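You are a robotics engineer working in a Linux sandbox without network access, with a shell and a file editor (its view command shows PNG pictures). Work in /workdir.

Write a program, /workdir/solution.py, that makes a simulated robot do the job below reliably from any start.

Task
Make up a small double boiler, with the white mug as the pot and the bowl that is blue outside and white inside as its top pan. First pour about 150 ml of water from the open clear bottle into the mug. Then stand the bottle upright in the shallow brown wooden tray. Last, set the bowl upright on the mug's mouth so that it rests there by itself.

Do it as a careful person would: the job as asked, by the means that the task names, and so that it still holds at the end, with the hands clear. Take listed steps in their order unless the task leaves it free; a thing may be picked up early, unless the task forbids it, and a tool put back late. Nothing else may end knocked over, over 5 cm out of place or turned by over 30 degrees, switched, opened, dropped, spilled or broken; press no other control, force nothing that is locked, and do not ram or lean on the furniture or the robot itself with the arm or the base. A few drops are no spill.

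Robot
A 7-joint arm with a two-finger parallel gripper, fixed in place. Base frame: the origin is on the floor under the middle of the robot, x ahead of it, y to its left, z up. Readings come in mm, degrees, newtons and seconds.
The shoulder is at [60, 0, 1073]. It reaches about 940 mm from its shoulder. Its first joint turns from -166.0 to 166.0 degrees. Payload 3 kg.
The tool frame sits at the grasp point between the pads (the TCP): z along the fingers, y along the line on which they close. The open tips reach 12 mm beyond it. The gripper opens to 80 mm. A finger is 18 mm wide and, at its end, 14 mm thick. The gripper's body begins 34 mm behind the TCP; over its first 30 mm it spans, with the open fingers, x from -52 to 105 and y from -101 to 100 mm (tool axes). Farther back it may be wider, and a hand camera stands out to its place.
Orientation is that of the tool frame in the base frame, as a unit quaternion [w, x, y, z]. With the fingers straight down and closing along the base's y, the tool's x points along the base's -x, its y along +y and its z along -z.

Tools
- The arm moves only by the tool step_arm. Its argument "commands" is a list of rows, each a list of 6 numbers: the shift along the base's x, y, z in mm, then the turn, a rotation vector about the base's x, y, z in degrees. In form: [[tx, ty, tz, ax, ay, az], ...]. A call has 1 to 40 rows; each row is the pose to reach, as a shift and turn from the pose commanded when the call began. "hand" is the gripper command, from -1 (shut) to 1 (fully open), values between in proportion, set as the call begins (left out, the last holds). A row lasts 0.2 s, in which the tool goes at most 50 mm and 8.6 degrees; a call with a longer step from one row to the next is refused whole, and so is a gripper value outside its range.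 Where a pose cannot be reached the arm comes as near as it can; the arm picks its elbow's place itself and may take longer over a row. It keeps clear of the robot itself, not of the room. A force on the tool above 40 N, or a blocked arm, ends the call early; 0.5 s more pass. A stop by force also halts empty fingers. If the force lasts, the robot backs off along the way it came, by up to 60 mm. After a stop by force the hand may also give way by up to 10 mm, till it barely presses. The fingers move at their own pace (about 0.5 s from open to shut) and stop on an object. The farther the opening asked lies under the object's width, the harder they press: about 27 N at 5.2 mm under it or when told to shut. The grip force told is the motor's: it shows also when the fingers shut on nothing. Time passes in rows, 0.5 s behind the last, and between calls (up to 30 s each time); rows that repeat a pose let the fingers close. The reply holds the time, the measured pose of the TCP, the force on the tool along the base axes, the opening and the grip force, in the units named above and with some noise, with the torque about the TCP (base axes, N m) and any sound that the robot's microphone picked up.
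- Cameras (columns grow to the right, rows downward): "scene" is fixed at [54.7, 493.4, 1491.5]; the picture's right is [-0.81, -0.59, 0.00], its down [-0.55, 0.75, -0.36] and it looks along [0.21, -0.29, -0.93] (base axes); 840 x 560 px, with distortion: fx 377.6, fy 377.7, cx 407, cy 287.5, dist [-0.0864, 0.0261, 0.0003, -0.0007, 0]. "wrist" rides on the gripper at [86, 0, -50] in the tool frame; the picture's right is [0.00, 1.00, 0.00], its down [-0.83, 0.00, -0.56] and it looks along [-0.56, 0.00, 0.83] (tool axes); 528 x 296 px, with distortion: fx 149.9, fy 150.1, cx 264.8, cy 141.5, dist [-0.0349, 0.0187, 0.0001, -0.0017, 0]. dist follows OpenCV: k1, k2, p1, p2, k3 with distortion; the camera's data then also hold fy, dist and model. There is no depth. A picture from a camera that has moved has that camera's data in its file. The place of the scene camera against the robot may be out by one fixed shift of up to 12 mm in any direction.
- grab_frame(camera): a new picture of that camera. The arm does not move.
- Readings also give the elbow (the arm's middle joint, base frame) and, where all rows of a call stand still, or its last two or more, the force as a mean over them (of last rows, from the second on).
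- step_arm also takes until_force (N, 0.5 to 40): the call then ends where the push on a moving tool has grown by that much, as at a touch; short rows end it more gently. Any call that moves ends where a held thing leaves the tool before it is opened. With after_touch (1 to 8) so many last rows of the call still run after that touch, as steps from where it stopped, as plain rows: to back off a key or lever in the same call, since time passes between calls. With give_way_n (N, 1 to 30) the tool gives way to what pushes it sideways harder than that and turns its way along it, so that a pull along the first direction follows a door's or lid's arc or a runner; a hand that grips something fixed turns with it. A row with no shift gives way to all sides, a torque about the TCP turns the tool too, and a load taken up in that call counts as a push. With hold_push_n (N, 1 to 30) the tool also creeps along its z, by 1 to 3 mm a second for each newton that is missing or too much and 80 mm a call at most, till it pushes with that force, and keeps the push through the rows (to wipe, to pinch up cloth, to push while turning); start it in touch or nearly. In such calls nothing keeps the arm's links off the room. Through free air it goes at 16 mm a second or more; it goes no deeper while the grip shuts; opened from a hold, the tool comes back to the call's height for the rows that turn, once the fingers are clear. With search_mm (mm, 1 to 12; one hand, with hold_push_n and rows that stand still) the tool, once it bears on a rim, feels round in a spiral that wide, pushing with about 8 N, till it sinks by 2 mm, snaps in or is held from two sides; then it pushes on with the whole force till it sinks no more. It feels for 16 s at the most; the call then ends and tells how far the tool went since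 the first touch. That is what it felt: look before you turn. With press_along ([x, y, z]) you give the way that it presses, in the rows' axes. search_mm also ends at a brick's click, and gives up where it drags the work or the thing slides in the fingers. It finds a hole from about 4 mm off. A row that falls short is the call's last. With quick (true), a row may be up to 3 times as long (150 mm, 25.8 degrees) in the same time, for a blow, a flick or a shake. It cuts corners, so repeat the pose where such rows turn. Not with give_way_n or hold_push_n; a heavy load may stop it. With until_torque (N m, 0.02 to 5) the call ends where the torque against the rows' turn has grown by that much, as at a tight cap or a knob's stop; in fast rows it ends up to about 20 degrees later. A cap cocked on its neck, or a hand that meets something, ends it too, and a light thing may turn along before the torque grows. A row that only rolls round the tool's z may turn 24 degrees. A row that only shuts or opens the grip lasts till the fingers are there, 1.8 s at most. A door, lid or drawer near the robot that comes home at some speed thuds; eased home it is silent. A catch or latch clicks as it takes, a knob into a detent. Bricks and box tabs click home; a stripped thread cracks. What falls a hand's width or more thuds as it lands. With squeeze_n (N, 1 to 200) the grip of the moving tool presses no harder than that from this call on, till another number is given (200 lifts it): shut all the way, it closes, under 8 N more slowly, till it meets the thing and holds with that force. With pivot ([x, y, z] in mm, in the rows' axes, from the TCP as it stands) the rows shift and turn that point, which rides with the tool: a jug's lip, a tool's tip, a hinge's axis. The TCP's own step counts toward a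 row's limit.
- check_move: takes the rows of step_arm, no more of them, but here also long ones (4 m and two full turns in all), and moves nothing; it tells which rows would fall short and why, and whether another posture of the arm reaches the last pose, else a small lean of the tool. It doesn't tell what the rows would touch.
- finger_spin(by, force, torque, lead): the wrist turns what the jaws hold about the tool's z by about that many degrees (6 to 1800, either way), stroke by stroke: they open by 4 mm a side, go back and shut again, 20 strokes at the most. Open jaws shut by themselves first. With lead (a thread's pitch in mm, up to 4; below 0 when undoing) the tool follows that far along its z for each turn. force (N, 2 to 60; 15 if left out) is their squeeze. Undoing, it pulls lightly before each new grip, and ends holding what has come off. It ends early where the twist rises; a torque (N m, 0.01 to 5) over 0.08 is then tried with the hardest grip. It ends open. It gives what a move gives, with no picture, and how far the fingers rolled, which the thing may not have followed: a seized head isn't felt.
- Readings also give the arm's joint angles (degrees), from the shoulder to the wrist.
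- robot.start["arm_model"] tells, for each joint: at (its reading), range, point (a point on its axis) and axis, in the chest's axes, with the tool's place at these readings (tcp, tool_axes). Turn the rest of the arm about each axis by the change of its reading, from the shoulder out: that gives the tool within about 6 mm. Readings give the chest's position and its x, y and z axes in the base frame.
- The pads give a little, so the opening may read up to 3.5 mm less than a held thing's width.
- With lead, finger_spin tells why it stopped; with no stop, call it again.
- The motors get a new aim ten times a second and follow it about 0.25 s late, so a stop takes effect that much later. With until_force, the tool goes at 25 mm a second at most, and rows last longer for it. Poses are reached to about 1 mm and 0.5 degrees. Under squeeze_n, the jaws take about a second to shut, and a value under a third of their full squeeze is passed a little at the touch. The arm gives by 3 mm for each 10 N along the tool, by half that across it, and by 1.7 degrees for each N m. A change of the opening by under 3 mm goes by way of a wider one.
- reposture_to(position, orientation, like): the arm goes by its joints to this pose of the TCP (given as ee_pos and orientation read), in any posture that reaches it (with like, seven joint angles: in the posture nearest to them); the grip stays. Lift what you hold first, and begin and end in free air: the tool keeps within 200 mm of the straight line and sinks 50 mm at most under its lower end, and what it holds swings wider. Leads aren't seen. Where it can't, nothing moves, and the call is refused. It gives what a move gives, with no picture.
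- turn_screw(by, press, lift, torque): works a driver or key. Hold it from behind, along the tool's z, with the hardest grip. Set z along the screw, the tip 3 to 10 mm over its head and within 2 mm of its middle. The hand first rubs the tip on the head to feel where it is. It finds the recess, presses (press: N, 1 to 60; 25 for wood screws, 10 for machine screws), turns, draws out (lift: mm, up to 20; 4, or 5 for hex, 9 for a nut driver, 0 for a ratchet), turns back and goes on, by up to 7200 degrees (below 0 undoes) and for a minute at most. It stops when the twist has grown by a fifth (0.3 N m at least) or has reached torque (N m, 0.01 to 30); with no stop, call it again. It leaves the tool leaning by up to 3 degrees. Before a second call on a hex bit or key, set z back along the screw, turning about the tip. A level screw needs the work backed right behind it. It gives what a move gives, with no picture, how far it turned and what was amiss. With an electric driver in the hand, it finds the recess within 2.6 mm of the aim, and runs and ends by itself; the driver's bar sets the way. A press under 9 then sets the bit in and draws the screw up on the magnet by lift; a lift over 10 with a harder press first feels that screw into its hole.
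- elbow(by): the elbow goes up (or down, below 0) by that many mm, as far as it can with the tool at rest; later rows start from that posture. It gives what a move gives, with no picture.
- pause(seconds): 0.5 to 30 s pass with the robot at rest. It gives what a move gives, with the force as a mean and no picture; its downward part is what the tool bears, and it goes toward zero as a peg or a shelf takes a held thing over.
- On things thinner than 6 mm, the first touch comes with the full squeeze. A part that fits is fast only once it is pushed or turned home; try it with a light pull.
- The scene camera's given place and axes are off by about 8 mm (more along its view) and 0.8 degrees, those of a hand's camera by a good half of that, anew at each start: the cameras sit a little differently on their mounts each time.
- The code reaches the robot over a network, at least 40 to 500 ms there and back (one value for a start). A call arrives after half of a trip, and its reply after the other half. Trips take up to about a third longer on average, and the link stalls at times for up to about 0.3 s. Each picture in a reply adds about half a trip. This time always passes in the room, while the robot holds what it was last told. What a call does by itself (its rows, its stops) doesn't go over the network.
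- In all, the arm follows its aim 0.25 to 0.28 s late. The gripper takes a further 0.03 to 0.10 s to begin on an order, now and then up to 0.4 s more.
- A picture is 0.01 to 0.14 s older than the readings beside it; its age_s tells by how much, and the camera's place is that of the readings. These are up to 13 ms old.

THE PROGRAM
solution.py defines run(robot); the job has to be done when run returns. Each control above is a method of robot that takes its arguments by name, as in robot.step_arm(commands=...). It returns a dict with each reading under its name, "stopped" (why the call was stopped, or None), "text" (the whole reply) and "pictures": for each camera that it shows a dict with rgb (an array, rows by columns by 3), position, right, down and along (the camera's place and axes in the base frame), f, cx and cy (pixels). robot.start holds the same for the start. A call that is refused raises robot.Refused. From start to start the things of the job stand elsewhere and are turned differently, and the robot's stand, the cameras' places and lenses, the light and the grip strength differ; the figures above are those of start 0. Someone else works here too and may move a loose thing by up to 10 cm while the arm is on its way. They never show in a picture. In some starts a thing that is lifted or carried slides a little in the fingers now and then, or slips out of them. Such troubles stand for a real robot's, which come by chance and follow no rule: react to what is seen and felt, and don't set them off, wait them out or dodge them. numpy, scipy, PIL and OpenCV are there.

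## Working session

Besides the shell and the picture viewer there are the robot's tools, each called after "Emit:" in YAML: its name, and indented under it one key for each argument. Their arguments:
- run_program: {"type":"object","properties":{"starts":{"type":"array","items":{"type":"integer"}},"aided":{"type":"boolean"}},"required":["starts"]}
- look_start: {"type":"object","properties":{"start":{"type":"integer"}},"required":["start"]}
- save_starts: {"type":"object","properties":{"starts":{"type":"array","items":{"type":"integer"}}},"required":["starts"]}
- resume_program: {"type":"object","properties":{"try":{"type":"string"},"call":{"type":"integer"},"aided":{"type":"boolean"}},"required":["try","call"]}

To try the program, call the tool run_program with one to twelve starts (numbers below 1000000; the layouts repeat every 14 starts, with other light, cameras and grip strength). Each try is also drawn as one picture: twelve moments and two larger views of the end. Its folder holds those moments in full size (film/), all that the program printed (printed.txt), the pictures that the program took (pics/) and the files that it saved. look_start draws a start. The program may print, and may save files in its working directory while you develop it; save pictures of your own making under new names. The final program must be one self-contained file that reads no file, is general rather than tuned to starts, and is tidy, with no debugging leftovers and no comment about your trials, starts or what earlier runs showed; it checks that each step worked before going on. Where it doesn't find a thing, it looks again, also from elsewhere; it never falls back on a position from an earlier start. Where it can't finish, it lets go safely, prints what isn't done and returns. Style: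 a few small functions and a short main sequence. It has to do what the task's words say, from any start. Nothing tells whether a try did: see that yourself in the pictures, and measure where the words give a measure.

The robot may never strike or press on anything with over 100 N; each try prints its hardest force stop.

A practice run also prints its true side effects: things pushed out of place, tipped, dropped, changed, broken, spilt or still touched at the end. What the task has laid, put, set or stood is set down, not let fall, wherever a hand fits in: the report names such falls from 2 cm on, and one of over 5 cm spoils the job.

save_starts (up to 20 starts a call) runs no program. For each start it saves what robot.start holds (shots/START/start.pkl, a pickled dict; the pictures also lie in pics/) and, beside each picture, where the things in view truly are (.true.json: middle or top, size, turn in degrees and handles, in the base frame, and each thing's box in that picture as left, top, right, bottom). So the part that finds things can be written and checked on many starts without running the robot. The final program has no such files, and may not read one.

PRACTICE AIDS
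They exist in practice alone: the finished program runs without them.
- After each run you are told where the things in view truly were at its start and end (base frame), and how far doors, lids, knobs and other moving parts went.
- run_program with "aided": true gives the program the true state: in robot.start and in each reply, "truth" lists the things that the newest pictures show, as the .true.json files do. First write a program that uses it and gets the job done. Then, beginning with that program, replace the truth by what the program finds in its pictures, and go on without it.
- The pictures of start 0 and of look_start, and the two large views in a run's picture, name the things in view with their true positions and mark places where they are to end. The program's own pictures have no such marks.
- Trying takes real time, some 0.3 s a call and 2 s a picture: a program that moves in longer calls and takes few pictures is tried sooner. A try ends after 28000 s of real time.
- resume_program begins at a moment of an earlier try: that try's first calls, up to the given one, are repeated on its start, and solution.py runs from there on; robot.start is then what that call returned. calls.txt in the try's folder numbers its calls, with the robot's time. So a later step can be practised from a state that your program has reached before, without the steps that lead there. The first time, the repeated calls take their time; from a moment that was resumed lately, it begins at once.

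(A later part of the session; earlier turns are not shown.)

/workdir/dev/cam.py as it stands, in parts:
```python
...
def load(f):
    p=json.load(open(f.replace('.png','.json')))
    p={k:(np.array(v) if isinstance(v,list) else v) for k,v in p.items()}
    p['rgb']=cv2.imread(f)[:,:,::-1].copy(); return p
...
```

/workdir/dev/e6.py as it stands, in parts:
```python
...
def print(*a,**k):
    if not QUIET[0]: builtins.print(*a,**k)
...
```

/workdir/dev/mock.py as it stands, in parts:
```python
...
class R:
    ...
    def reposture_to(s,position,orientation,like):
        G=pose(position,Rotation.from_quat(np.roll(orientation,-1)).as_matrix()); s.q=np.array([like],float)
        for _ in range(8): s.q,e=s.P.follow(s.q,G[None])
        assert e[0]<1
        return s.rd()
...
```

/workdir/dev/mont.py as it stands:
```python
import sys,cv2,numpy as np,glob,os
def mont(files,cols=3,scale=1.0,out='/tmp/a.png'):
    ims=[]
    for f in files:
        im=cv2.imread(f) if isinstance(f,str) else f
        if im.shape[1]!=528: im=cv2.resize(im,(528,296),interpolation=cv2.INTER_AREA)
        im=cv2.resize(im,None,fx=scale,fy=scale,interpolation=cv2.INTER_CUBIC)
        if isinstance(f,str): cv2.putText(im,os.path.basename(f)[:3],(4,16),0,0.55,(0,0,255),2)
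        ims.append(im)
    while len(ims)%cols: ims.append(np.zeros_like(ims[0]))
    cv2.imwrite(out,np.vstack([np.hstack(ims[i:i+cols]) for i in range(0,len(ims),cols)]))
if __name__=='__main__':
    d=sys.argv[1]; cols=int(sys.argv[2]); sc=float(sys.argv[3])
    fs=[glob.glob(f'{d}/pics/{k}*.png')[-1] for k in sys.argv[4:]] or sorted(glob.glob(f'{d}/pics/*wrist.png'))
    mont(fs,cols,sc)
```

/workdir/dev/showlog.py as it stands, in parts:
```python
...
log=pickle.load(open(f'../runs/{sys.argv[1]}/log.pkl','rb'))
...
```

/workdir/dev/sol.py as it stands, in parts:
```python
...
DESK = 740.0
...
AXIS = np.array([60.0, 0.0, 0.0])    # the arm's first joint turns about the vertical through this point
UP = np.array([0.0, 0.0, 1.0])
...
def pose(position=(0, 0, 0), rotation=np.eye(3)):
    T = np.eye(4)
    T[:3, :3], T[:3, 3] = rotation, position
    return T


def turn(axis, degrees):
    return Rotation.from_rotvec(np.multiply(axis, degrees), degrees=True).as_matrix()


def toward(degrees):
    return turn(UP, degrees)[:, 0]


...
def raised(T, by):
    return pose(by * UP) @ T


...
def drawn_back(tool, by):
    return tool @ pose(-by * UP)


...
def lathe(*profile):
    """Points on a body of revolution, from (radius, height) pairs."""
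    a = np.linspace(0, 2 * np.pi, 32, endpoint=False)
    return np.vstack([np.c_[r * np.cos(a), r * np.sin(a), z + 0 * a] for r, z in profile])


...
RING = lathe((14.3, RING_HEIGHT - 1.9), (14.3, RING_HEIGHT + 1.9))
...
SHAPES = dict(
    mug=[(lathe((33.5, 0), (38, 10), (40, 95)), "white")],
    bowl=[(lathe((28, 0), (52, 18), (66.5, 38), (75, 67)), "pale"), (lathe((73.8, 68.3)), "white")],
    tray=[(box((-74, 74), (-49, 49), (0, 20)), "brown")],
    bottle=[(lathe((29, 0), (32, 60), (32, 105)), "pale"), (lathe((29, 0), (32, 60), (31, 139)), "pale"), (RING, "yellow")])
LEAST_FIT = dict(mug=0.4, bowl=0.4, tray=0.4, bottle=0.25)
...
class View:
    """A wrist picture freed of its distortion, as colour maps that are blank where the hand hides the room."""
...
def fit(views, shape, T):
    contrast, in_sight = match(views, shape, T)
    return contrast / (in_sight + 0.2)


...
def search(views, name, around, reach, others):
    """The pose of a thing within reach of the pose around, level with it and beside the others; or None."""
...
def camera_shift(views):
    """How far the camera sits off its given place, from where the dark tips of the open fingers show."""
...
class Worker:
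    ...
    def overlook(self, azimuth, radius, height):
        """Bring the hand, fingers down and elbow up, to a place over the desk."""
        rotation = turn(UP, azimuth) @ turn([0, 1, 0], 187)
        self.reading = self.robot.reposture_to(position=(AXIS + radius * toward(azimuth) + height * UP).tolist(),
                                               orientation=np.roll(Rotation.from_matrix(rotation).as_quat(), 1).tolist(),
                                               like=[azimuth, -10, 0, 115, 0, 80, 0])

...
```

```bash
cd /workdir; for s in 25 6 10 11; do echo == $s; grep -E "ml at" runs/018_start$s/printed.txt | awk '{printf "%s@%s ", $4,$7} END{print ""}'; done; for d in runs/017*; do echo == $d; grep -E "ml at" $d/printed.txt | awk '{printf "%s@%s ", $4,$7} END{print ""}'; done
```

```text
== 25
-6@72.3 -1@78.1 34@80.1 58@81.7 65@83.9 92@85.5 117@86.3 136@87.1 151@86.6 144@2.2 
== 6
3@72.0 10@78.3 41@79.7 78@82.2 115@83.3 111@83.6 118@84.2 137@84.2 155@85.2 153@1.7 
== 10
7@70.1 7@78.1 28@80.0 53@81.9 101@84.2 114@84.4 135@85.2 146@85.2 148@0.2 
== 11
-1@72.1 6@78.0 24@79.9 63@82.0 101@83.7 129@84.5 135@84.9 132@84.8 138@85.1 150@85.7 159@0.1 
== runs/017_start14
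-13@72.0 1@77.9 13@80.1 54@82.1 90@83.6 131@85.1 133@85.1 143@85.7 154@0.5 
== runs/017_start15
-1@71.8 3@78.1 11@80.0 42@81.8 89@84.3 126@85.2 118@85.3 124@85.6 133@85.7 143@86.2 146@1.0 
== runs/017_start16
-1@72.0 11@78.2 26@79.9 63@82.0 94@83.6 118@84.5 134@84.8 143@85.3 151@1.2 
== runs/017_start17
-7@72.1 -4@77.9 37@80.3 61@81.6 105@83.9 133@84.3 134@84.7 137@84.9 149@85.4 151@0.9 
== runs/017_start19
3@71.8 14@78.1 39@79.9 67@81.9 112@83.8 114@83.8 120@84.4 139@84.8 139@85.1 149@85.4 154@0.2 
== runs/017_start22
-12@76.3 3@78.1 -2@79.9 10@82.0 28@83.9 73@86.3 106@87.2 126@88.1 125@88.3 132@88.5 149@89.0 149@6.4 
```

```bash
cd /workdir/dev; cat showlog.py; python showlog.py 018_start24 2 9 10 15 16 21 22 && python - <<'E'
import pickle,numpy as np
L=pickle.load(open('/workdir/runs/018_start24/log.pkl','rb'))
for i in (8,9,10,14,15,16,20,21,22):
    l=L[i]; b=l['truth']['bottle']; print(i,l['tag'],l['width'],np.round(l['tool'][:3,3]),b['centre'],b['tilt'],l['time'])
E
grep -n "" /workdir/runs/018_start24/calls.txt | sed -n 18,36p | cut -c1-200
```

```text
import pickle,sys,cv2
from mont import mont
log=pickle.load(open(f'../runs/{sys.argv[1]}/log.pkl','rb'))
if len(sys.argv)==2: print([(i,e['tag']) for i,e in enumerate(log)]); sys.exit()
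ims=[]
for i in map(int,sys.argv[3:]):
    e=log[i]; im=cv2.resize(e['pic']['rgb'][:,:,::-1].copy(),(528,296)); cv2.putText(im,f"{i} {e['tag']}",(4,290),0,0.55,(0,0,255),2); ims.append(im)
mont(ims,int(sys.argv[2]))
8 pour_water/pick_bottle/approach 80.1 [639. 340. 859.] [602.0, 410.0, 846.0] 0 48.4
9 attempt/pour_water/pick_bottle 59.2 [603. 405. 853.] [601.0, 410.0, 847.0] 0 55.0
10 attempt/pour_water/pick_bottle 43.7 [605. 405. 982.] [602.0, 409.0, 922.0] 1 58.1
14 pour_water/pick_bottle/approach 79.8 [636. 337. 860.] [600.0, 408.0, 846.0] 0 89.4
15 attempt/pour_water/pick_bottle 58.8 [601. 405. 853.] [599.0, 408.0, 847.0] 0 96.2
16 attempt/pour_water/pick_bottle 36.4 [602. 404. 982.] [599.0, 410.0, 912.0] 0 99.4
20 pour_water/pick_bottle/approach 80.0 [634. 341. 858.] [599.0, 411.0, 846.0] 0 128.2
21 attempt/pour_water/pick_bottle 58.5 [601. 406. 853.] [599.0, 411.0, 846.0] 0 134.7
22 attempt/pour_water/pick_bottle 58.7 [599. 407. 982.] [597.0, 411.0, 968.0] 1 138.0
18:18 48.4 s step_arm
19:19 48.5 s grab_frame
20:20 53.1 s step_arm
21:21 55.0 s step_arm
22:22 55.1 s grab_frame
23:23 58.1 s step_arm
24:24 58.2 s grab_frame
25:25 60.0 s pause
26:26 64.7 s step_arm
27:27 66.5 s step_arm
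28:28 68.4 s step_arm
29:29 70.4 s step_arm
30:30 72.4 s step_arm
31:31 75.2 s reposture_to
32:32 75.3 s grab_frame
33:33 77.9 s reposture_to
34:34 78.0 s grab_frame
35:35 86.5 s step_arm
36:36 86.6 s grab_frame
```

View /tmp/a.png

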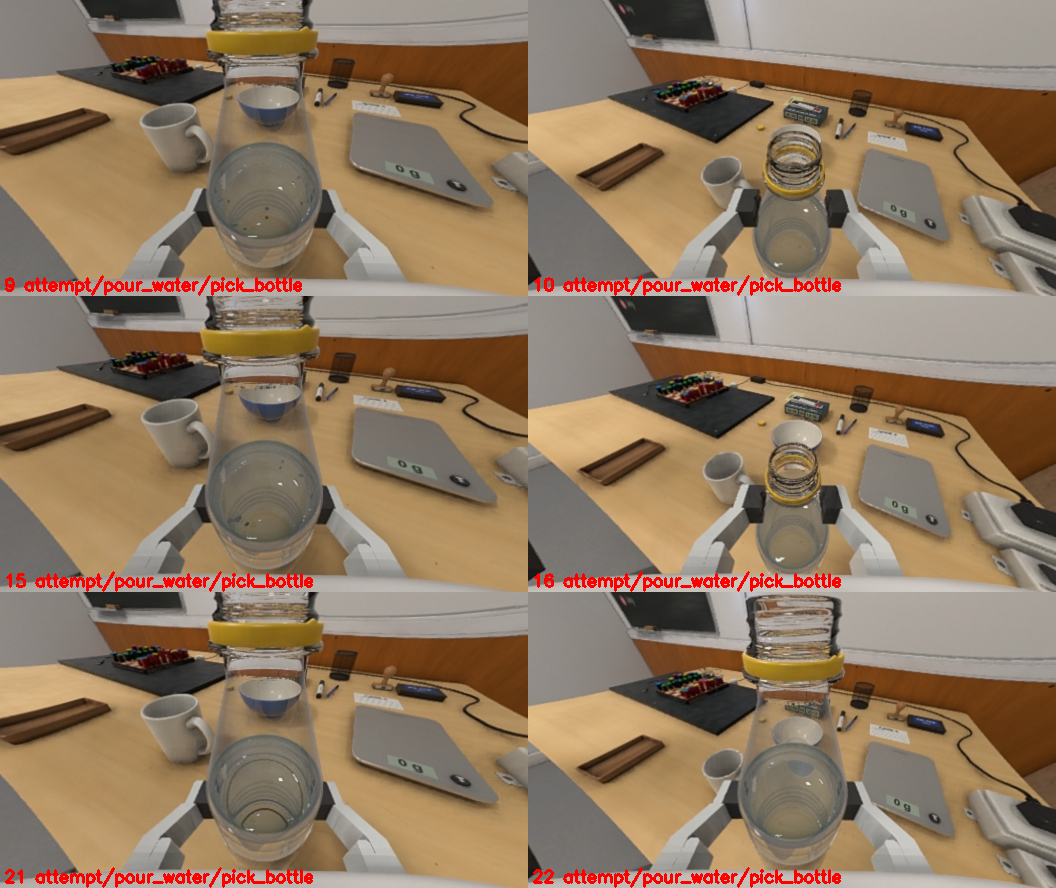

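```bash
cd /workdir/dev; awk 'length>120 {print FILENAME": "FNR": "length}' sol.py; python - <<'E'
import pickle,glob,numpy as np
for f in sorted(glob.glob('/workdir/runs/*/log.pkl')):
    try: L=pickle.load(open(f,'rb'))
    except Exception as e: continue
    out=[]
    for k in ('bottle','mug','tray','bowl'):
        prev=None
        for i,l in enumerate(L):
            if not isinstance(l,dict) or 'truth' not in l or not isinstance(l['truth'],dict): continue
            if l.get('held')==k: break
            t=l['truth'].get(k)
            if not t: continue
            c=np.array(t.get('centre',t.get('top')))
            if c[2]>860 and k!='bottle': break
            if prev is not None and np.linalg.norm(c[:2]-prev[:2])>12: out.append((k,i,l['tag'][-25:],(c-prev).tolist())); break
            prev=c
    if out: print(f.split('/')[3],out)
E
```

```text
sol.py: 127: 124
sol.py: 289: 121
sol.py: 396: 125
sol.py: 402: 121
sol.py: 723: 131
005_start1 [('bottle', 12, 'pour0', [-234.0, 187.0, -2.0]), ('bowl', 29, 'slipped', [-51.0, 53.0, -17.0])]
005_start2 [('bottle', 12, 'pour0', [-304.0, 160.0, -5.0])]
008_start13 [('bottle', 10, 'pour0', [-235.0, 6.0, -2.0])]
008_start3 [('bottle', 10, 'pour0', [-117.0, -12.0, -4.0])]
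008_start5 [('bottle', 10, 'pour0', [-110.0, -101.0, 1.0])]
008_start7 [('bottle', 10, 'pour0', [-116.0, -107.0, -4.0])]
008_start8 [('bottle', 10, 'pour0', [37.0, 50.0, -3.0])]
008_start9 [('bottle', 10, 'pour0', [-394.0, 47.0, -6.0])]
016_start25 [('bowl', 9, '_run/experiment/look_over', [-57.0, 54.0, 0.0])]
```

```bash
cd /workdir/dev; python - <<'E'
import pickle,glob,numpy as np,re
rows={}
for f in sorted(glob.glob('/workdir/runs/*/log.pkl')):
    name=f.split('/')[3]; s=int(name.split('start')[1].split('_')[0])
    try: L=pickle.load(open(f,'rb'))
    except Exception as e: continue
    if len(L)<6 or not isinstance(L[5],dict) or 'survey' not in L[0].get('tag',''): continue
    t=L[5]['truth']
    rows.setdefault(s%14,set()).add((s,)+tuple(tuple(int(v) for v in t[k].get('centre',t[k].get('top'))[:2]) if k in t else None for k in ('bottle','mug','tray','bowl')))
for k in sorted(rows):
    for r in sorted(rows[k]): print(k,r)
E
sed -n '127p;289p;396p;402p;723p' sol.py
```

```text
0 (14, (611, 469), (368, 480), (190, 454), (420, 680))
1 (1, (780, -167), (600, 80), (295, 349), (778, 184))
1 (15, (780, -168), (600, 79), (295, 349), (778, 184))
2 (2, (706, 93), (423, 327), (317, 491), (601, 431))
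2 (16, (706, 94), (423, 327), (317, 491), (601, 432))
3 (3, (546, 507), (418, 580), (48, 534), (470, 780))
3 (17, (546, 507), (418, 580), (48, 534), (470, 780))
4 (4, (753, 454), (418, 530), (193, 469), (470, 730))
5 (5, (491, 603), (368, 580), (144, 559), (420, 780))
5 (19, (491, 603), (368, 580), (144, 559), (420, 780))
6 (6, (618, 578), (418, 480), (6, 403), (470, 680))
6 (20, (618, 578), (418, 480), (6, 403), (470, 680))
7 (7, (499, 561), (368, 530), (186, 553), (420, 730))
7 (21, (499, 561), (368, 530), (186, 553), (420, 730))
8 (8, (300, 404), (318, 530), (159, 454), (370, 730))
8 (22, (300, 404), (318, 530), (159, 454), (370, 730))
9 (9, (712, 611), (368, 580), (155, 478), (420, 780))
10 (10, (602, 410), (418, 480), (52, 406), (470, 680))
10 (24, (602, 410), (418, 480), (52, 406), (470, 680))
11 (11, (861, 37), (670, 150), (385, 456), (849, 255))
11 (25, (861, 38), (670, 150), (385, 456), (848, 255))
12 (26, (761, 33), (635, 115), (293, 402), (813, 219))
13 (13, (679, 452), (418, 530), (224, 602), (470, 730))
13 (27, (679, 452), (418, 530), (224, 602), (470, 730))
    bottle=[(lathe((29, 0), (32, 60), (32, 105)), "pale"), (lathe((29, 0), (32, 60), (31, 139)), "pale"), (RING, "yellow")])
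BALLS = dict(bottle=np.array([(0, 0, z, r) for z, r in ((33, 33), (65, 33), (95, 33), (125, 33), (160, 24), (198, 16))]),
        return View(self.robot.grab_frame(camera="wrist")["pictures"]["wrist"], self.tool, self.reading["width"], self.mount)
                                               orientation=np.roll(Rotation.from_matrix(rotation).as_quat(), 1).tolist(),
        return [raised(seat, 60), raised(seat, 30), raised(seat, 7), seat, drawn_back(seat, 75), raised(drawn_back(seat, 75), 100)]
```

```bash
cd /workdir/dev; python - <<'E'
s=open('sol.py').read()
def rep(a,b):
    global s
    assert s.count(a)==1,a
    s=s.replace(a,b)
rep('''    bottle=[(lathe((29, 0), (32, 60), (32, 105)), "pale"), (lathe((29, 0), (32, 60), (31, 139)), "pale"), (RING, "yellow")])''',
'''    bottle=[(lathe((29, 0), (32, 60), top), "pale") for top in ((32, 105), (31, 139))] + [(RING, "yellow")])''')
rep('''BALLS = dict(bottle=np.array([(0, 0, z, r) for z, r in ((33, 33), (65, 33), (95, 33), (125, 33), (160, 24), (198, 16))]),''',
'''BALLS = dict(bottle=np.array([(0, 0, z, 33) for z in (33, 65, 95, 125)] + [(0, 0, 160, 24), (0, 0, 198, 16)]),''')
rep('''        return View(self.robot.grab_frame(camera="wrist")["pictures"]["wrist"], self.tool, self.reading["width"], self.mount)''',
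'''        picture = self.robot.grab_frame(camera="wrist")["pictures"]["wrist"]
        return View(picture, self.tool, self.reading["width"], self.mount)''')
rep('''        rotation = turn(UP, azimuth) @ turn([0, 1, 0], 187)
        self.reading = self.robot.reposture_to(position=(AXIS + radius * toward(azimuth) + height * UP).tolist(),
                                               orientation=np.roll(Rotation.from_matrix(rotation).as_quat(), 1).tolist(),
''','''        quaternion = Rotation.from_matrix(turn(UP, azimuth) @ turn([0, 1, 0], 187)).as_quat()
        self.reading = self.robot.reposture_to(position=(AXIS + radius * toward(azimuth) + height * UP).tolist(),
                                               orientation=np.roll(quaternion, 1).tolist(),
''')
rep('''        return [raised(seat, 60), raised(seat, 30), raised(seat, 7), seat, drawn_back(seat, 75), raised(drawn_back(seat, 75), 100)]''',
'''        back = drawn_back(seat, 75)
        return [raised(seat, 60), raised(seat, 30), raised(seat, 7), seat, back, raised(back, 100)]''')
open('sol.py','w').write(s)
E
awk 'length>120' sol.py | wc -l; timeout 500 python mock.py 2>&1 | grep -c "Poured"; cp sol.py ../solution.py; cp sol.py sol_v4.py
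```

```text
0
14
```

Emit:
run_program:
  starts: [101,202,303,404,505,606,707,808,909,1010,1111,1212]

```text
start 101: the program ran to its end; ended at 329 s after 100 calls; force stops 0; side effects: none; picture: runs/019_start101/film.png
truly, at the start (base frame, mm): water bottle middle [546.0, 507.0, 846.0], turned 10.0 degrees; mug middle [418.0, 580.0, 787.0], turned 0.0 degrees; piece tray top [48.0, 534.0, 745.0], turned 86.0 degrees; bowl middle [470.0, 780.0, 774.0], turned 0.0 degrees
truly, at the end (base frame, mm): water bottle middle [50.0, 536.0, 851.0], turned 45.0 degrees; piece tray top [48.0, 534.0, 745.0], turned 86.0 degrees; bowl middle [401.0, 580.0, 867.0], turned -31.0 degrees
truly, parts that move: kitchen scale tare button slides from 0 (shut) to 2 (open) mm: -0 at the start, -0 to -0 on the way, -0 at the end; work light switch turns from -10 (shut) to 10 (open) degrees: 10 at the start, 10 to 10 on the way, 10 at the end; clock rocker turns from -6 (shut) to 6 (open) degrees: 6 at the start, 6 to 6 on the way, 6 at the end; clock battery lid turns from 0 (shut) to 110 (open) degrees: -0 at the start, -0 to -0 on the way, -0 at the end; clock minutes key slides from 0 (shut) to 2 (open) mm: -0 at the start, -0 to -0 on the way, -0 at the end; clock start key slides from 0 (shut) to 2 (open) mm: -0 at the start, -0 to -0 on the way, -0 at the end; clock clear key slides from 0 (shut) to 2 (open) mm: -0 at the start, -0 to -0 on the way, -0 at the end
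Poured 149 ml.
The double boiler is made up.

start 202: the program ran to its end; ended at 298 s after 102 calls; force stops 0; side effects: none; picture: runs/019_start202/film.png
truly, at the start (base frame, mm): water bottle middle [618.0, 578.0, 846.0], turned -177.0 degrees; mug middle [418.0, 480.0, 787.0], turned 0.0 degrees; piece tray top [6.0, 403.0, 745.0], turned -87.0 degrees; bowl middle [470.0, 680.0, 774.0], turned 0.0 degrees
truly, at the end (base frame, mm): water bottle middle [5.0, 402.0, 851.0], turned -108.0 degrees; bowl middle [401.0, 480.0, 867.0], turned -33.0 degrees; lid middle [280.0, 750.0, 746.0], turned 0.0 degrees
truly, parts that move: kitchen scale tare button slides from 0 (shut) to 2 (open) mm: -0 at the start, -0 to -0 on the way, -0 at the end; work light switch turns from -10 (shut) to 10 (open) degrees: 10 at the start, 10 to 10 on the way, 10 at the end; clock rocker turns from -6 (shut) to 6 (open) degrees: 6 at the start, 6 to 6 on the way, 6 at the end; clock battery lid turns from 0 (shut) to 110 (open) degrees: -0 at the start, -0 to -0 on the way, -0 at the end; clock minutes key slides from 0 (shut) to 2 (open) mm: -0 at the start, -0 to -0 on the way, -0 at the end; clock clear key slides from 0 (shut) to 2 (open) mm: -0 at the start, -0 to -0 on the way, -0 at the end; clock start key slides from 0 (shut) to 2 (open) mm: -0 at the start, -0 to -0 on the way, -0 at the end
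Poured 139 ml.
The double boiler is made up.

start 303: the program ran to its end; ended at 365 s after 128 calls; force stops 0; side effects: none; picture: runs/019_start303/film.png
truly, at the start (base frame, mm): water bottle middle [712.0, 611.0, 846.0], turned 153.0 degrees; mug middle [368.0, 580.0, 787.0], turned 0.0 degrees; piece tray top [155.0, 478.0, 745.0], turned 54.0 degrees; bowl middle [420.0, 780.0, 774.0], turned 0.0 degrees; piece tray middle [155.0, 478.0, 751.0], turned 54.0 degrees
truly, at the end (base frame, mm): water bottle middle [156.0, 480.0, 851.0], turned -136.0 degrees; mug middle [367.0, 580.0, 787.0], turned -1.0 degrees; piece tray top [155.0, 478.0, 745.0], turned 54.0 degrees; bowl middle [350.0, 581.0, 867.0], turned 29.0 degrees
truly, parts that move: work light switch turns from -10 (shut) to 10 (open) degrees: 10 at the start, 10 to 10 on the way, 10 at the end; clock rocker turns from -6 (shut) to 6 (open) degrees: 6 at the start, 6 to 6 on the way, 6 at the end; clock battery lid turns from 0 (shut) to 110 (open) degrees: -0 at the start, -0 to -0 on the way, -0 at the end; clock clear key slides from 0 (shut) to 2 (open) mm: -0 at the start, -0 to -0 on the way, -0 at the end; clock minutes key slides from 0 (shut) to 2 (open) mm: -0 at the start, -0 to -0 on the way, -0 at the end; clock start key slides from 0 (shut) to 2 (open) mm: -0 at the start, -0 to -0 on the way, -0 at the end
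pour_water: the bottle has slipped in the hand
Poured 139 ml.
The double boiler is made up.

start 404: the program ran to its end; ended at 343 s after 121 calls; force stops 0; side effects: none; picture: runs/019_start404/film.png
truly, at the start (base frame, mm): water bottle middle [761.0, 33.0, 846.0], turned -106.0 degrees; mug middle [635.0, 115.0, 787.0], turned -45.0 degrees; piece tray top [293.0, 402.0, 745.0], turned -155.0 degrees; bowl middle [813.0, 220.0, 774.0], turned -45.0 degrees
truly, at the end (base frame, mm): water bottle middle [294.0, 402.0, 851.0], turned -35.0 degrees; mug middle [635.0, 115.0, 787.0], turned -45.0 degrees; bowl middle [622.0, 127.0, 867.0], turned -82.0 degrees; lid middle [728.0, 403.0, 746.0], turned -45.0 degrees
truly, parts that move: work light switch turns from -10 (shut) to 10 (open) degrees: 10 at the start, 10 to 10 on the way, 10 at the end; kitchen scale tare button slides from 0 (shut) to 2 (open) mm: -0 at the start, -0 to -0 on the way, -0 at the end; clock clear key slides from 0 (shut) to 2 (open) mm: -0 at the start, -0 to -0 on the way, -0 at the end; clock minutes key slides from 0 (shut) to 2 (open) mm: -0 at the start, -0 to -0 on the way, -0 at the end; clock start key slides from 0 (shut) to 2 (open) mm: -0 at the start, -0 to -0 on the way, -0 at the end; clock rocker turns from -6 (shut) to 6 (open) degrees: 6 at the start, 6 to 6 on the way, 6 at the end; clock battery lid turns from 0 (shut) to 110 (open) degrees: -0 at the start, -0 to -0 on the way, -0 at the end
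Poured 150 ml.
seat_bowl: the bowl has slipped in the hand
The double boiler is made up.

start 505: the program ran to its end; ended at 301 s after 100 calls; force stops 0; side effects: none; picture: runs/019_start505/film.png
truly, at the start (base frame, mm): water bottle middle [780.0, -168.0, 846.0], turned -175.0 degrees; mug middle [600.0, 79.0, 787.0], turned -45.0 degrees; piece tray top [295.0, 349.0, 745.0], turned 177.0 degrees; bowl middle [778.0, 184.0, 774.0], turned -45.0 degrees
truly, at the end (base frame, mm): water bottle middle [295.0, 348.0, 851.0], turned -69.0 degrees; mug middle [600.0, 79.0, 787.0], turned -46.0 degrees; bowl middle [588.0, 92.0, 867.0], turned -80.0 degrees; lid middle [693.0, 368.0, 746.0], turned -45.0 degrees
truly, parts that move: work light switch turns from -10 (shut) to 10 (open) degrees: 10 at the start, 10 to 10 on the way, 10 at the end; top desk pedestal drawer slides from 0 (shut) to 455 (open) mm: 0 at the start, 0 to 0 on the way, 0 at the end; kitchen scale tare button slides from 0 (shut) to 2 (open) mm: -0 at the start, -0 to -0 on the way, -0 at the end; clock minutes key slides from 0 (shut) to 2 (open) mm: -0 at the start, -0 to -0 on the way, -0 at the end; clock start key slides from 0 (shut) to 2 (open) mm: -0 at the start, -0 to -0 on the way, -0 at the end; clock clear key slides from 0 (shut) to 2 (open) mm: -0 at the start, -0 to -0 on the way, -0 at the end; clock rocker turns from -6 (shut) to 6 (open) degrees: 6 at the start, 6 to 6 on the way, 6 at the end; clock battery lid turns from 0 (shut) to 110 (open) degrees: -0 at the start, -0 to -0 on the way, -0 at the end
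Poured 144 ml.
The double boiler is made up.

start 606: the program ran to its end; ended at 397 s after 138 calls; force stops 0; side effects: none; picture: runs/019_start606/film.png
truly, at the start (base frame, mm): water bottle middle [753.0, 454.0, 846.0], turned 157.0 degrees; mug middle [418.0, 530.0, 787.0], turned 0.0 degrees; piece tray top [193.0, 469.0, 745.0], turned -6.0 degrees; bowl middle [470.0, 730.0, 774.0], turned 0.0 degrees
truly, at the end (base frame, mm): water bottle middle [190.0, 468.0, 851.0], turned 179.0 degrees; mug middle [418.0, 530.0, 787.0], turned -1.0 degrees; bowl middle [400.0, 529.0, 867.0], turned -54.0 degrees; piece tray middle [193.0, 469.0, 751.0], turned -6.0 degrees; lid middle [280.0, 800.0, 746.0], turned 0.0 degrees
truly, parts that move: kitchen scale tare button slides from 0 (shut) to 2 (open) mm: -0 at the start, -0 to -0 on the way, -0 at the end; work light switch turns from -10 (shut) to 10 (open) degrees: 10 at the start, 10 to 10 on the way, 10 at the end; top desk pedestal drawer slides from 0 (shut) to 455 (open) mm: 0 at the start, 0 to 0 on the way, 0 at the end; clock rocker turns from -6 (shut) to 6 (open) degrees: 6 at the start, 6 to 6 on the way, 6 at the end; clock battery lid turns from 0 (shut) to 110 (open) degrees: -0 at the start, -0 to -0 on the way, -0 at the end; clock start key slides from 0 (shut) to 2 (open) mm: -0 at the start, -0 to -0 on the way, -0 at the end; clock minutes key slides from 0 (shut) to 2 (open) mm: -0 at the start, -0 to -0 on the way, -0 at the end; clock clear key slides from 0 (shut) to 2 (open) mm: -0 at the start, -0 to -0 on the way, -0 at the end
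Poured 141 ml.
stand_bottle: the bottle didn't meet the tray's floor
The double boiler is made up.

start 707: the program ran to its end; ended at 323 s after 110 calls; force stops 0; side effects: none; picture: runs/019_start707/film.png
truly, at the start (base frame, mm): water bottle middle [499.0, 561.0, 846.0], turned -68.0 degrees; mug middle [368.0, 530.0, 787.0], turned 0.0 degrees; piece tray top [186.0, 553.0, 745.0], turned -27.0 degrees; bowl middle [420.0, 730.0, 774.0], turned 0.0 degrees; piece tray middle [186.0, 553.0, 751.0], turned -27.0 degrees
truly, at the end (base frame, mm): water bottle middle [184.0, 558.0, 851.0], turned -102.0 degrees; mug middle [367.0, 531.0, 787.0], turned -1.0 degrees; piece tray top [186.0, 553.0, 745.0], turned -27.0 degrees; bowl middle [350.0, 531.0, 867.0], turned -8.0 degrees; piece tray middle [186.0, 553.0, 751.0], turned -27.0 degrees
truly, parts that move: work light switch turns from -10 (shut) to 10 (open) degrees: 10 at the start, 10 to 10 on the way, 10 at the end; kitchen scale tare button slides from 0 (shut) to 2 (open) mm: -0 at the start, -0 to -0 on the way, -0 at the end; top desk pedestal drawer slides from 0 (shut) to 455 (open) mm: 0 at the start, 0 to 0 on the way, 0 at the end; clock rocker turns from -6 (shut) to 6 (open) degrees: 6 at the start, 6 to 6 on the way, 6 at the end; clock battery lid turns from 0 (shut) to 110 (open) degrees: -0 at the start, -0 to -0 on the way, -0 at the end; clock clear key slides from 0 (shut) to 2 (open) mm: -0 at the start, -0 to -0 on the way, -0 at the end; clock minutes key slides from 0 (shut) to 2 (open) mm: -0 at the start, -0 to -0 on the way, -0 at the end; clock start key slides from 0 (shut) to 2 (open) mm: -0 at the start, -0 to -0 on the way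, -0 at the end
Poured 143 ml.
The double boiler is made up.

start 808: the program ran to its end; ended at 304 s after 98 calls; force stops 0; side effects: none; picture: runs/019_start808/film.png
truly, at the start (base frame, mm): water bottle middle [602.0, 410.0, 846.0], turned -111.0 degrees; mug middle [418.0, 480.0, 787.0], turned 0.0 degrees; piece tray top [52.0, 406.0, 745.0], turned 96.0 degrees; bowl middle [470.0, 680.0, 774.0], turned 0.0 degrees; piece tray middle [52.0, 406.0, 751.0], turned 96.0 degrees
truly, at the end (base frame, mm): water bottle middle [53.0, 405.0, 851.0], turned -55.0 degrees; mug middle [418.0, 480.0, 787.0], turned 1.0 degrees; bowl middle [401.0, 480.0, 867.0], turned -32.0 degrees; lid middle [280.0, 750.0, 746.0], turned 0.0 degrees
truly, parts that move: work light switch turns from -10 (shut) to 10 (open) degrees: 10 at the start, 10 to 10 on the way, 10 at the end; kitchen scale tare button slides from 0 (shut) to 2 (open) mm: -0 at the start, -0 to -0 on the way, -0 at the end; top desk pedestal drawer slides from 0 (shut) to 455 (open) mm: 0 at the start, 0 to 0 on the way, 0 at the end; clock rocker turns from -6 (shut) to 6 (open) degrees: 6 at the start, 6 to 6 on the way, 6 at the end; clock battery lid turns from 0 (shut) to 110 (open) degrees: -0 at the start, -0 to -0 on the way, -0 at the end; clock minutes key slides from 0 (shut) to 2 (open) mm: -0 at the start, -0 to -0 on the way, -0 at the end; clock clear key slides from 0 (shut) to 2 (open) mm: -0 at the start, -0 to -0 on the way, -0 at the end; clock start key slides from 0 (shut) to 2 (open) mm: -0 at the start, -0 to -0 on the way, -0 at the end
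Poured 141 ml.
The double boiler is made up.

start 909: the program ran to its end; ended at 285 s after 104 calls; force stops 0; side effects: none; picture: runs/019_start909/film.png
truly, at the start (base frame, mm): water bottle middle [679.0, 452.0, 846.0], turned -79.0 degrees; mug middle [418.0, 530.0, 787.0], turned 0.0 degrees; piece tray top [224.0, 602.0, 745.0], turned -174.0 degrees; bowl middle [470.0, 730.0, 774.0], turned 0.0 degrees
truly, at the end (base frame, mm): water bottle middle [679.0, 452.0, 846.0], turned -79.0 degrees; mug middle [418.0, 530.0, 787.0], turned 0.0 degrees; piece tray top [224.0, 602.0, 745.0], turned -174.0 degrees; bowl middle [470.0, 730.0, 774.0], turned 0.0 degrees
survey: it found no way there; nothing moved
survey: it found no way there; nothing moved
survey: it found no way there; nothing moved
survey: it found no way there; nothing moved
survey: it found no way there; nothing moved
survey: it found no way there; nothing moved
survey: it found no way there; nothing moved
survey: it found no way there; nothing moved
Stopped: too many mishaps. Not done: survey, pour_water, stand_bottle, seat_bowl.

start 1010: the program ran to its end; ended at 411 s after 134 calls; force stops 0; side effects: none; picture: runs/019_start1010/film.png
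truly, at the start (base frame, mm): water bottle middle [706.0, 93.0, 846.0], turned -95.0 degrees; mug middle [423.0, 327.0, 787.0], turned -45.0 degrees; piece tray top [317.0, 491.0, 745.0], turned -7.0 degrees; bowl middle [601.0, 431.0, 774.0], turned -45.0 degrees; piece tray middle [317.0, 491.0, 751.0], turned -7.0 degrees
truly, at the end (base frame, mm): water bottle middle [315.0, 491.0, 851.0], turned 150.0 degrees; mug middle [423.0, 327.0, 787.0], turned -45.0 degrees; bowl middle [410.0, 340.0, 867.0], turned -4.0 degrees
truly, parts that move: kitchen scale tare button slides from 0 (shut) to 2 (open) mm: -0 at the start, -0 to -0 on the way, -0 at the end; work light switch turns from -10 (shut) to 10 (open) degrees: 10 at the start, 10 to 10 on the way, 10 at the end; clock start key slides from 0 (shut) to 2 (open) mm: -0 at the start, -0 to -0 on the way, -0 at the end; clock minutes key slides from 0 (shut) to 2 (open) mm: -0 at the start, -0 to -0 on the way, -0 at the end; clock rocker turns from -6 (shut) to 6 (open) degrees: 6 at the start, 6 to 6 on the way, 6 at the end; clock clear key slides from 0 (shut) to 2 (open) mm: -0 at the start, -0 to -0 on the way, -0 at the end; clock battery lid turns from 0 (shut) to 110 (open) degrees: -0 at the start, -0 to -0 on the way, -0 at the end
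Poured 153 ml.
The double boiler is made up.

start 1111: the program ran to its end; ended at 278 s after 98 calls; force stops 0; side effects: none; picture: runs/019_start1111/film.png
truly, at the start (base frame, mm): water bottle middle [491.0, 603.0, 846.0], turned 32.0 degrees; mug middle [368.0, 580.0, 787.0], turned 0.0 degrees; piece tray top [144.0, 559.0, 745.0], turned -8.0 degrees; bowl middle [420.0, 780.0, 774.0], turned 0.0 degrees; piece tray middle [144.0, 559.0, 751.0], turned -8.0 degrees; chess rook middle [-148.0, 804.0, 795.0], turned -1.0 degrees; chess pawn middle [-179.0, 804.0, 793.0], turned -8.0 degrees; chess knight middle [-147.0, 832.0, 798.0], turned 30.0 degrees
truly, at the end (base frame, mm): water bottle middle [142.0, 560.0, 851.0], turned 18.0 degrees; mug middle [367.0, 581.0, 787.0], turned 0.0 degrees; piece tray top [144.0, 559.0, 745.0], turned -7.0 degrees; bowl middle [349.0, 581.0, 867.0], turned 27.0 degrees
truly, parts that move: work light switch turns from -10 (shut) to 10 (open) degrees: 10 at the start, 10 to 10 on the way, 10 at the end; kitchen scale tare button slides from 0 (shut) to 2 (open) mm: -0 at the start, -0 to -0 on the way, -0 at the end; top desk pedestal drawer slides from 0 (shut) to 455 (open) mm: 0 at the start, 0 to 0 on the way, 0 at the end; clock rocker turns from -6 (shut) to 6 (open) degrees: 6 at the start, 6 to 6 on the way, 6 at the end; clock battery lid turns from 0 (shut) to 110 (open) degrees: -0 at the start, -0 to -0 on the way, -0 at the end; clock clear key slides from 0 (shut) to 2 (open) mm: -0 at the start, -0 to -0 on the way, -0 at the end; clock minutes key slides from 0 (shut) to 2 (open) mm: -0 at the start, -0 to -0 on the way, -0 at the end; clock start key slides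 from 0 (shut) to 2 (open) mm: -0 at the start, -0 to -0 on the way, -0 at the end
Poured 149 ml.
The double boiler is made up.

start 1212: the program ran to its end; ended at 292 s after 96 calls; force stops 0; side effects: none; picture: runs/019_start1212/film.png
truly, at the start (base frame, mm): water bottle middle [300.0, 404.0, 846.0], turned -163.0 degrees; mug middle [318.0, 530.0, 787.0], turned 0.0 degrees; piece tray top [159.0, 454.0, 745.0], turned -100.0 degrees; bowl middle [370.0, 730.0, 774.0], turned 0.0 degrees; piece tray middle [159.0, 454.0, 751.0], turned -100.0 degrees
truly, at the end (base frame, mm): water bottle middle [163.0, 451.0, 851.0], turned 23.0 degrees; mug middle [319.0, 529.0, 787.0], turned -2.0 degrees; piece tray top [159.0, 454.0, 745.0], turned -100.0 degrees; bowl middle [300.0, 528.0, 867.0], turned -78.0 degrees; piece tray middle [159.0, 454.0, 751.0], turned -100.0 degrees; lid middle [180.0, 800.0, 746.0], turned 0.0 degrees
truly, parts that move: clock start key slides from 0 (shut) to 2 (open) mm: -0 at the start, -0 to -0 on the way, -0 at the end; clock rocker turns from -6 (shut) to 6 (open) degrees: 6 at the start, 6 to 6 on the way, 6 at the end; clock battery lid turns from 0 (shut) to 110 (open) degrees: -0 at the start, -0 to -0 on the way, -0 at the end; clock minutes key slides from 0 (shut) to 2 (open) mm: -0 at the start, -0 to -0 on the way, -0 at the end; clock clear key slides from 0 (shut) to 2 (open) mm: -0 at the start, -0 to -0 on the way, -0 at the end; kitchen scale tare button slides from 0 (shut) to 2 (open) mm: -0 at the start, -0 to -0 on the way, -0 at the end
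Poured 136 ml.
The double boiler is made up.
```

```bash
cd /workdir/runs/019_start909; head -32 calls.txt | cut -c1-220; ls pics | head -30; ls; cat /workdir/dev/mont.py
```

```text
1 1.7 s step_arm
2 5.2 s reposture_to
3 5.7 s grab_frame
4 7.7 s reposture_to
5 8.0 s grab_frame
6 10.2 s reposture_to
7 10.5 s grab_frame
8 12.7 s reposture_to
9 13.1 s grab_frame
10 15.1 s reposture_to
11 15.5 s grab_frame
12 35.2 s pause
13 37.0 s step_arm
14 41.0 s reposture_to
15 41.4 s grab_frame
16 43.4 s reposture_to
17 43.7 s grab_frame
18 46.5 s reposture_to
19 46.9 s grab_frame
20 48.9 s reposture_to
21 49.2 s grab_frame
22 51.3 s reposture_to
23 51.7 s grab_frame
24 70.7 s pause
25 72.5 s step_arm
26 77.1 s reposture_to
27 77.4 s grab_frame
28 79.6 s reposture_to
29 79.9 s grab_frame
30 82.0 s reposture_to
31 82.3 s grab_frame
32 85.1 s reposture_to
000_scene.json
000_scene.png
000_wrist.json
000_wrist.png
004_wrist.json
004_wrist.png
006_wrist.json
006_wrist.png
008_wrist.json
008_wrist.png
011_wrist.json
011_wrist.png
013_wrist.json
013_wrist.png
020_wrist.json
020_wrist.png
022_wrist.json
022_wrist.png
025_wrist.json
025_wrist.png
027_wrist.json
027_wrist.png
029_wrist.json
029_wrist.png
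037_wrist.json
037_wrist.png
039_wrist.json
039_wrist.png
041_wrist.json
041_wrist.png
calls.txt
film
film.png
pics
printed.txt
solution.py
import sys,cv2,numpy as np,glob,os
def mont(files,cols=3,scale=1.0,out='/tmp/a.png'):
    ims=[]
    for f in files:
        im=cv2.imread(f) if isinstance(f,str) else f
        if im.shape[1]!=528: im=cv2.resize(im,(528,296),interpolation=cv2.INTER_AREA)
        im=cv2.resize(im,None,fx=scale,fy=scale,interpolation=cv2.INTER_CUBIC)
        if isinstance(f,str): cv2.putText(im,os.path.basename(f)[:3],(4,16),0,0.55,(0,0,255),2)
        ims.append(im)
    while len(ims)%cols: ims.append(np.zeros_like(ims[0]))
    cv2.imwrite(out,np.vstack([np.hstack(ims[i:i+cols]) for i in range(0,len(ims),cols)]))
if __name__=='__main__':
    d=sys.argv[1]; cols=int(sys.argv[2]); sc=float(sys.argv[3])
    fs=[glob.glob(f'{d}/pics/{k}*.png')[-1] for k in sys.argv[4:]] or sorted(glob.glob(f'{d}/pics/*wrist.png'))
    mont(fs,cols,sc)
```

View /workdir/runs/019_start909/film.png

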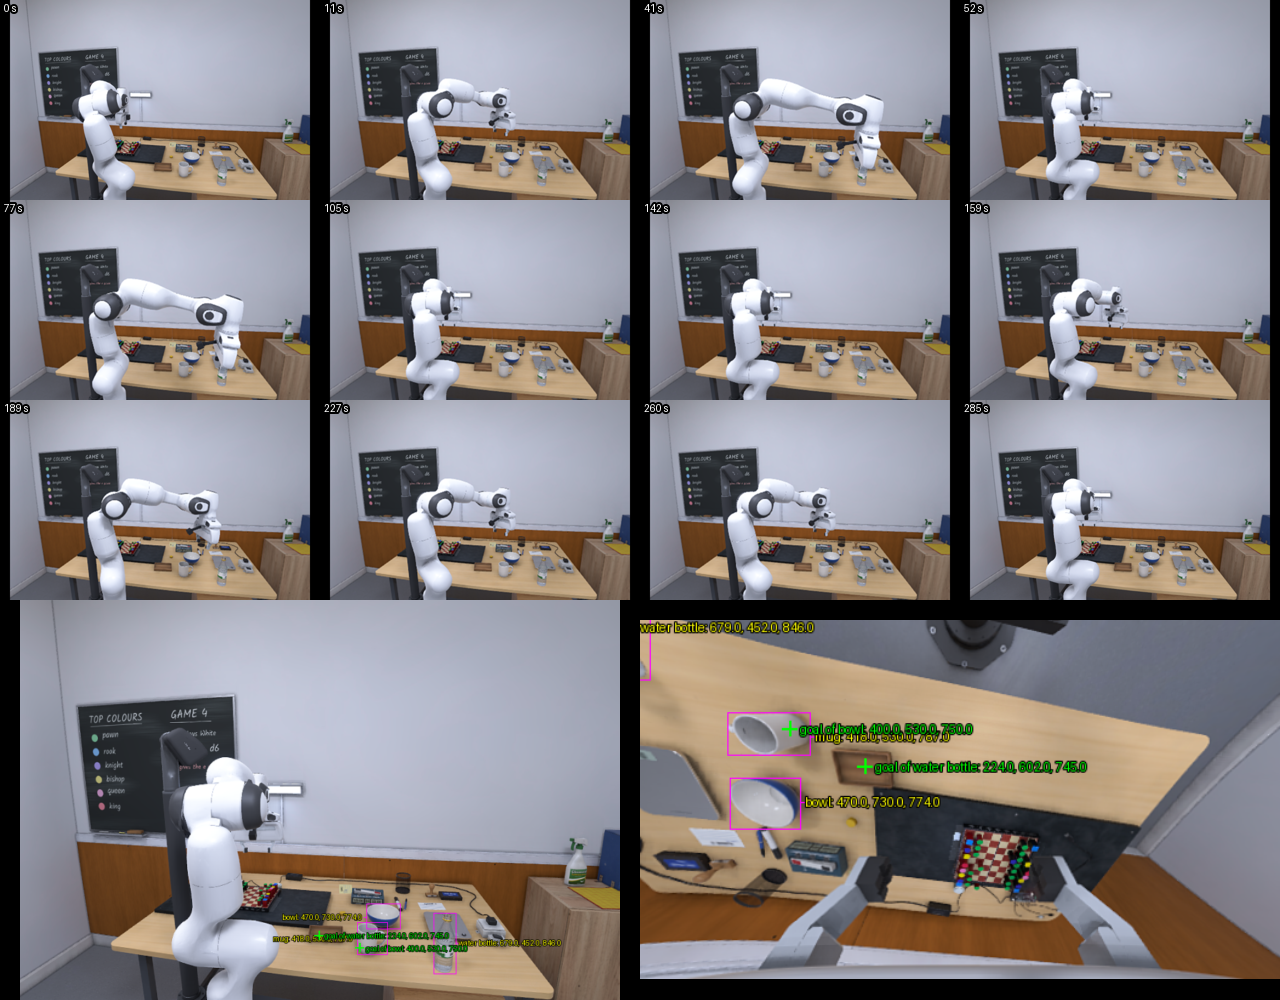

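```bash
cd /workdir/dev; cat ../runs/019_start909/pics/004_wrist.json; echo; cat > replay.py <<'E'
import sys,json,glob,cv2,numpy as np
import sol
from sol import *
np.set_printoptions(precision=1,suppress=True,linewidth=200)
CAM=np.array([[0,1,0],[-0.83,0,-0.56],[-0.56,0,0.83]])
def load(f,tool,width=80,mount=np.zeros(3)):
    j=json.load(open(f[:-4]+'.json')); j=dict(j.get('camera',j)); j['rgb']=cv2.imread(f)[:,:,::-1].copy()
    for k in ('position','right','down','along'): j[k]=np.array(j[k],float)
    return View(j,tool,width,mount)
def survey_views(run):
    fs=sorted(glob.glob(f'/workdir/runs/{run}/pics/*wrist.png'))[1:6]
    return [load(f,pose(AXIS+480*toward(a)+1160*UP,turn(UP,a)@turn([0,1,0],187))) for f,a in zip(fs,range(0,101,25))]
if __name__=='__main__':
  for run in sys.argv[1:]:
    views=survey_views(run); sh=camera_shift(views)
    for v in views: v.eye=v.eye+sh@v.axes
    for k in LEAST_FIT: LEAST_FIT[k]=-1
    th={}; out=[]
    for n in SHAPES:
        T=search(views,n,pose(AXIS+DESK*UP),980,{k:v for k,v in th.items() if (n,k) not in (('bottle','tray'),('bowl','mug'))}); th[n]=T
        out.append(f'{n} {T[:2,3].round()} {fit(views,SHAPES[n],T):.2f}')
    print(run,sh,*out)
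E
python replay.py 019_start909; python mont.py ../runs/019_start909 2 1.0 004 006 008 011 013
```

```text
{"position": [459.8, -0.3, 1221.0], "right": [-0.0037, 1.0, -0.0031], "down": [0.8881, 0.0047, 0.4596], "along": [0.4597, -0.0011, -0.888], "f": 149.9, "cx": 264.8, "cy": 141.5, "fy": 150.1, "dist": [-0.0349, 0.0187, 0.0001, -0.0017, 0], "model": "radial", "age_s": 0.036}
019_start909 [ 0.4 -3.4 -0.8] mug [398. 526.] 0.24 bowl [471. 730.] 0.26 tray [-163.  802.] 0.28 bottle [675. 447.] 0.16
```

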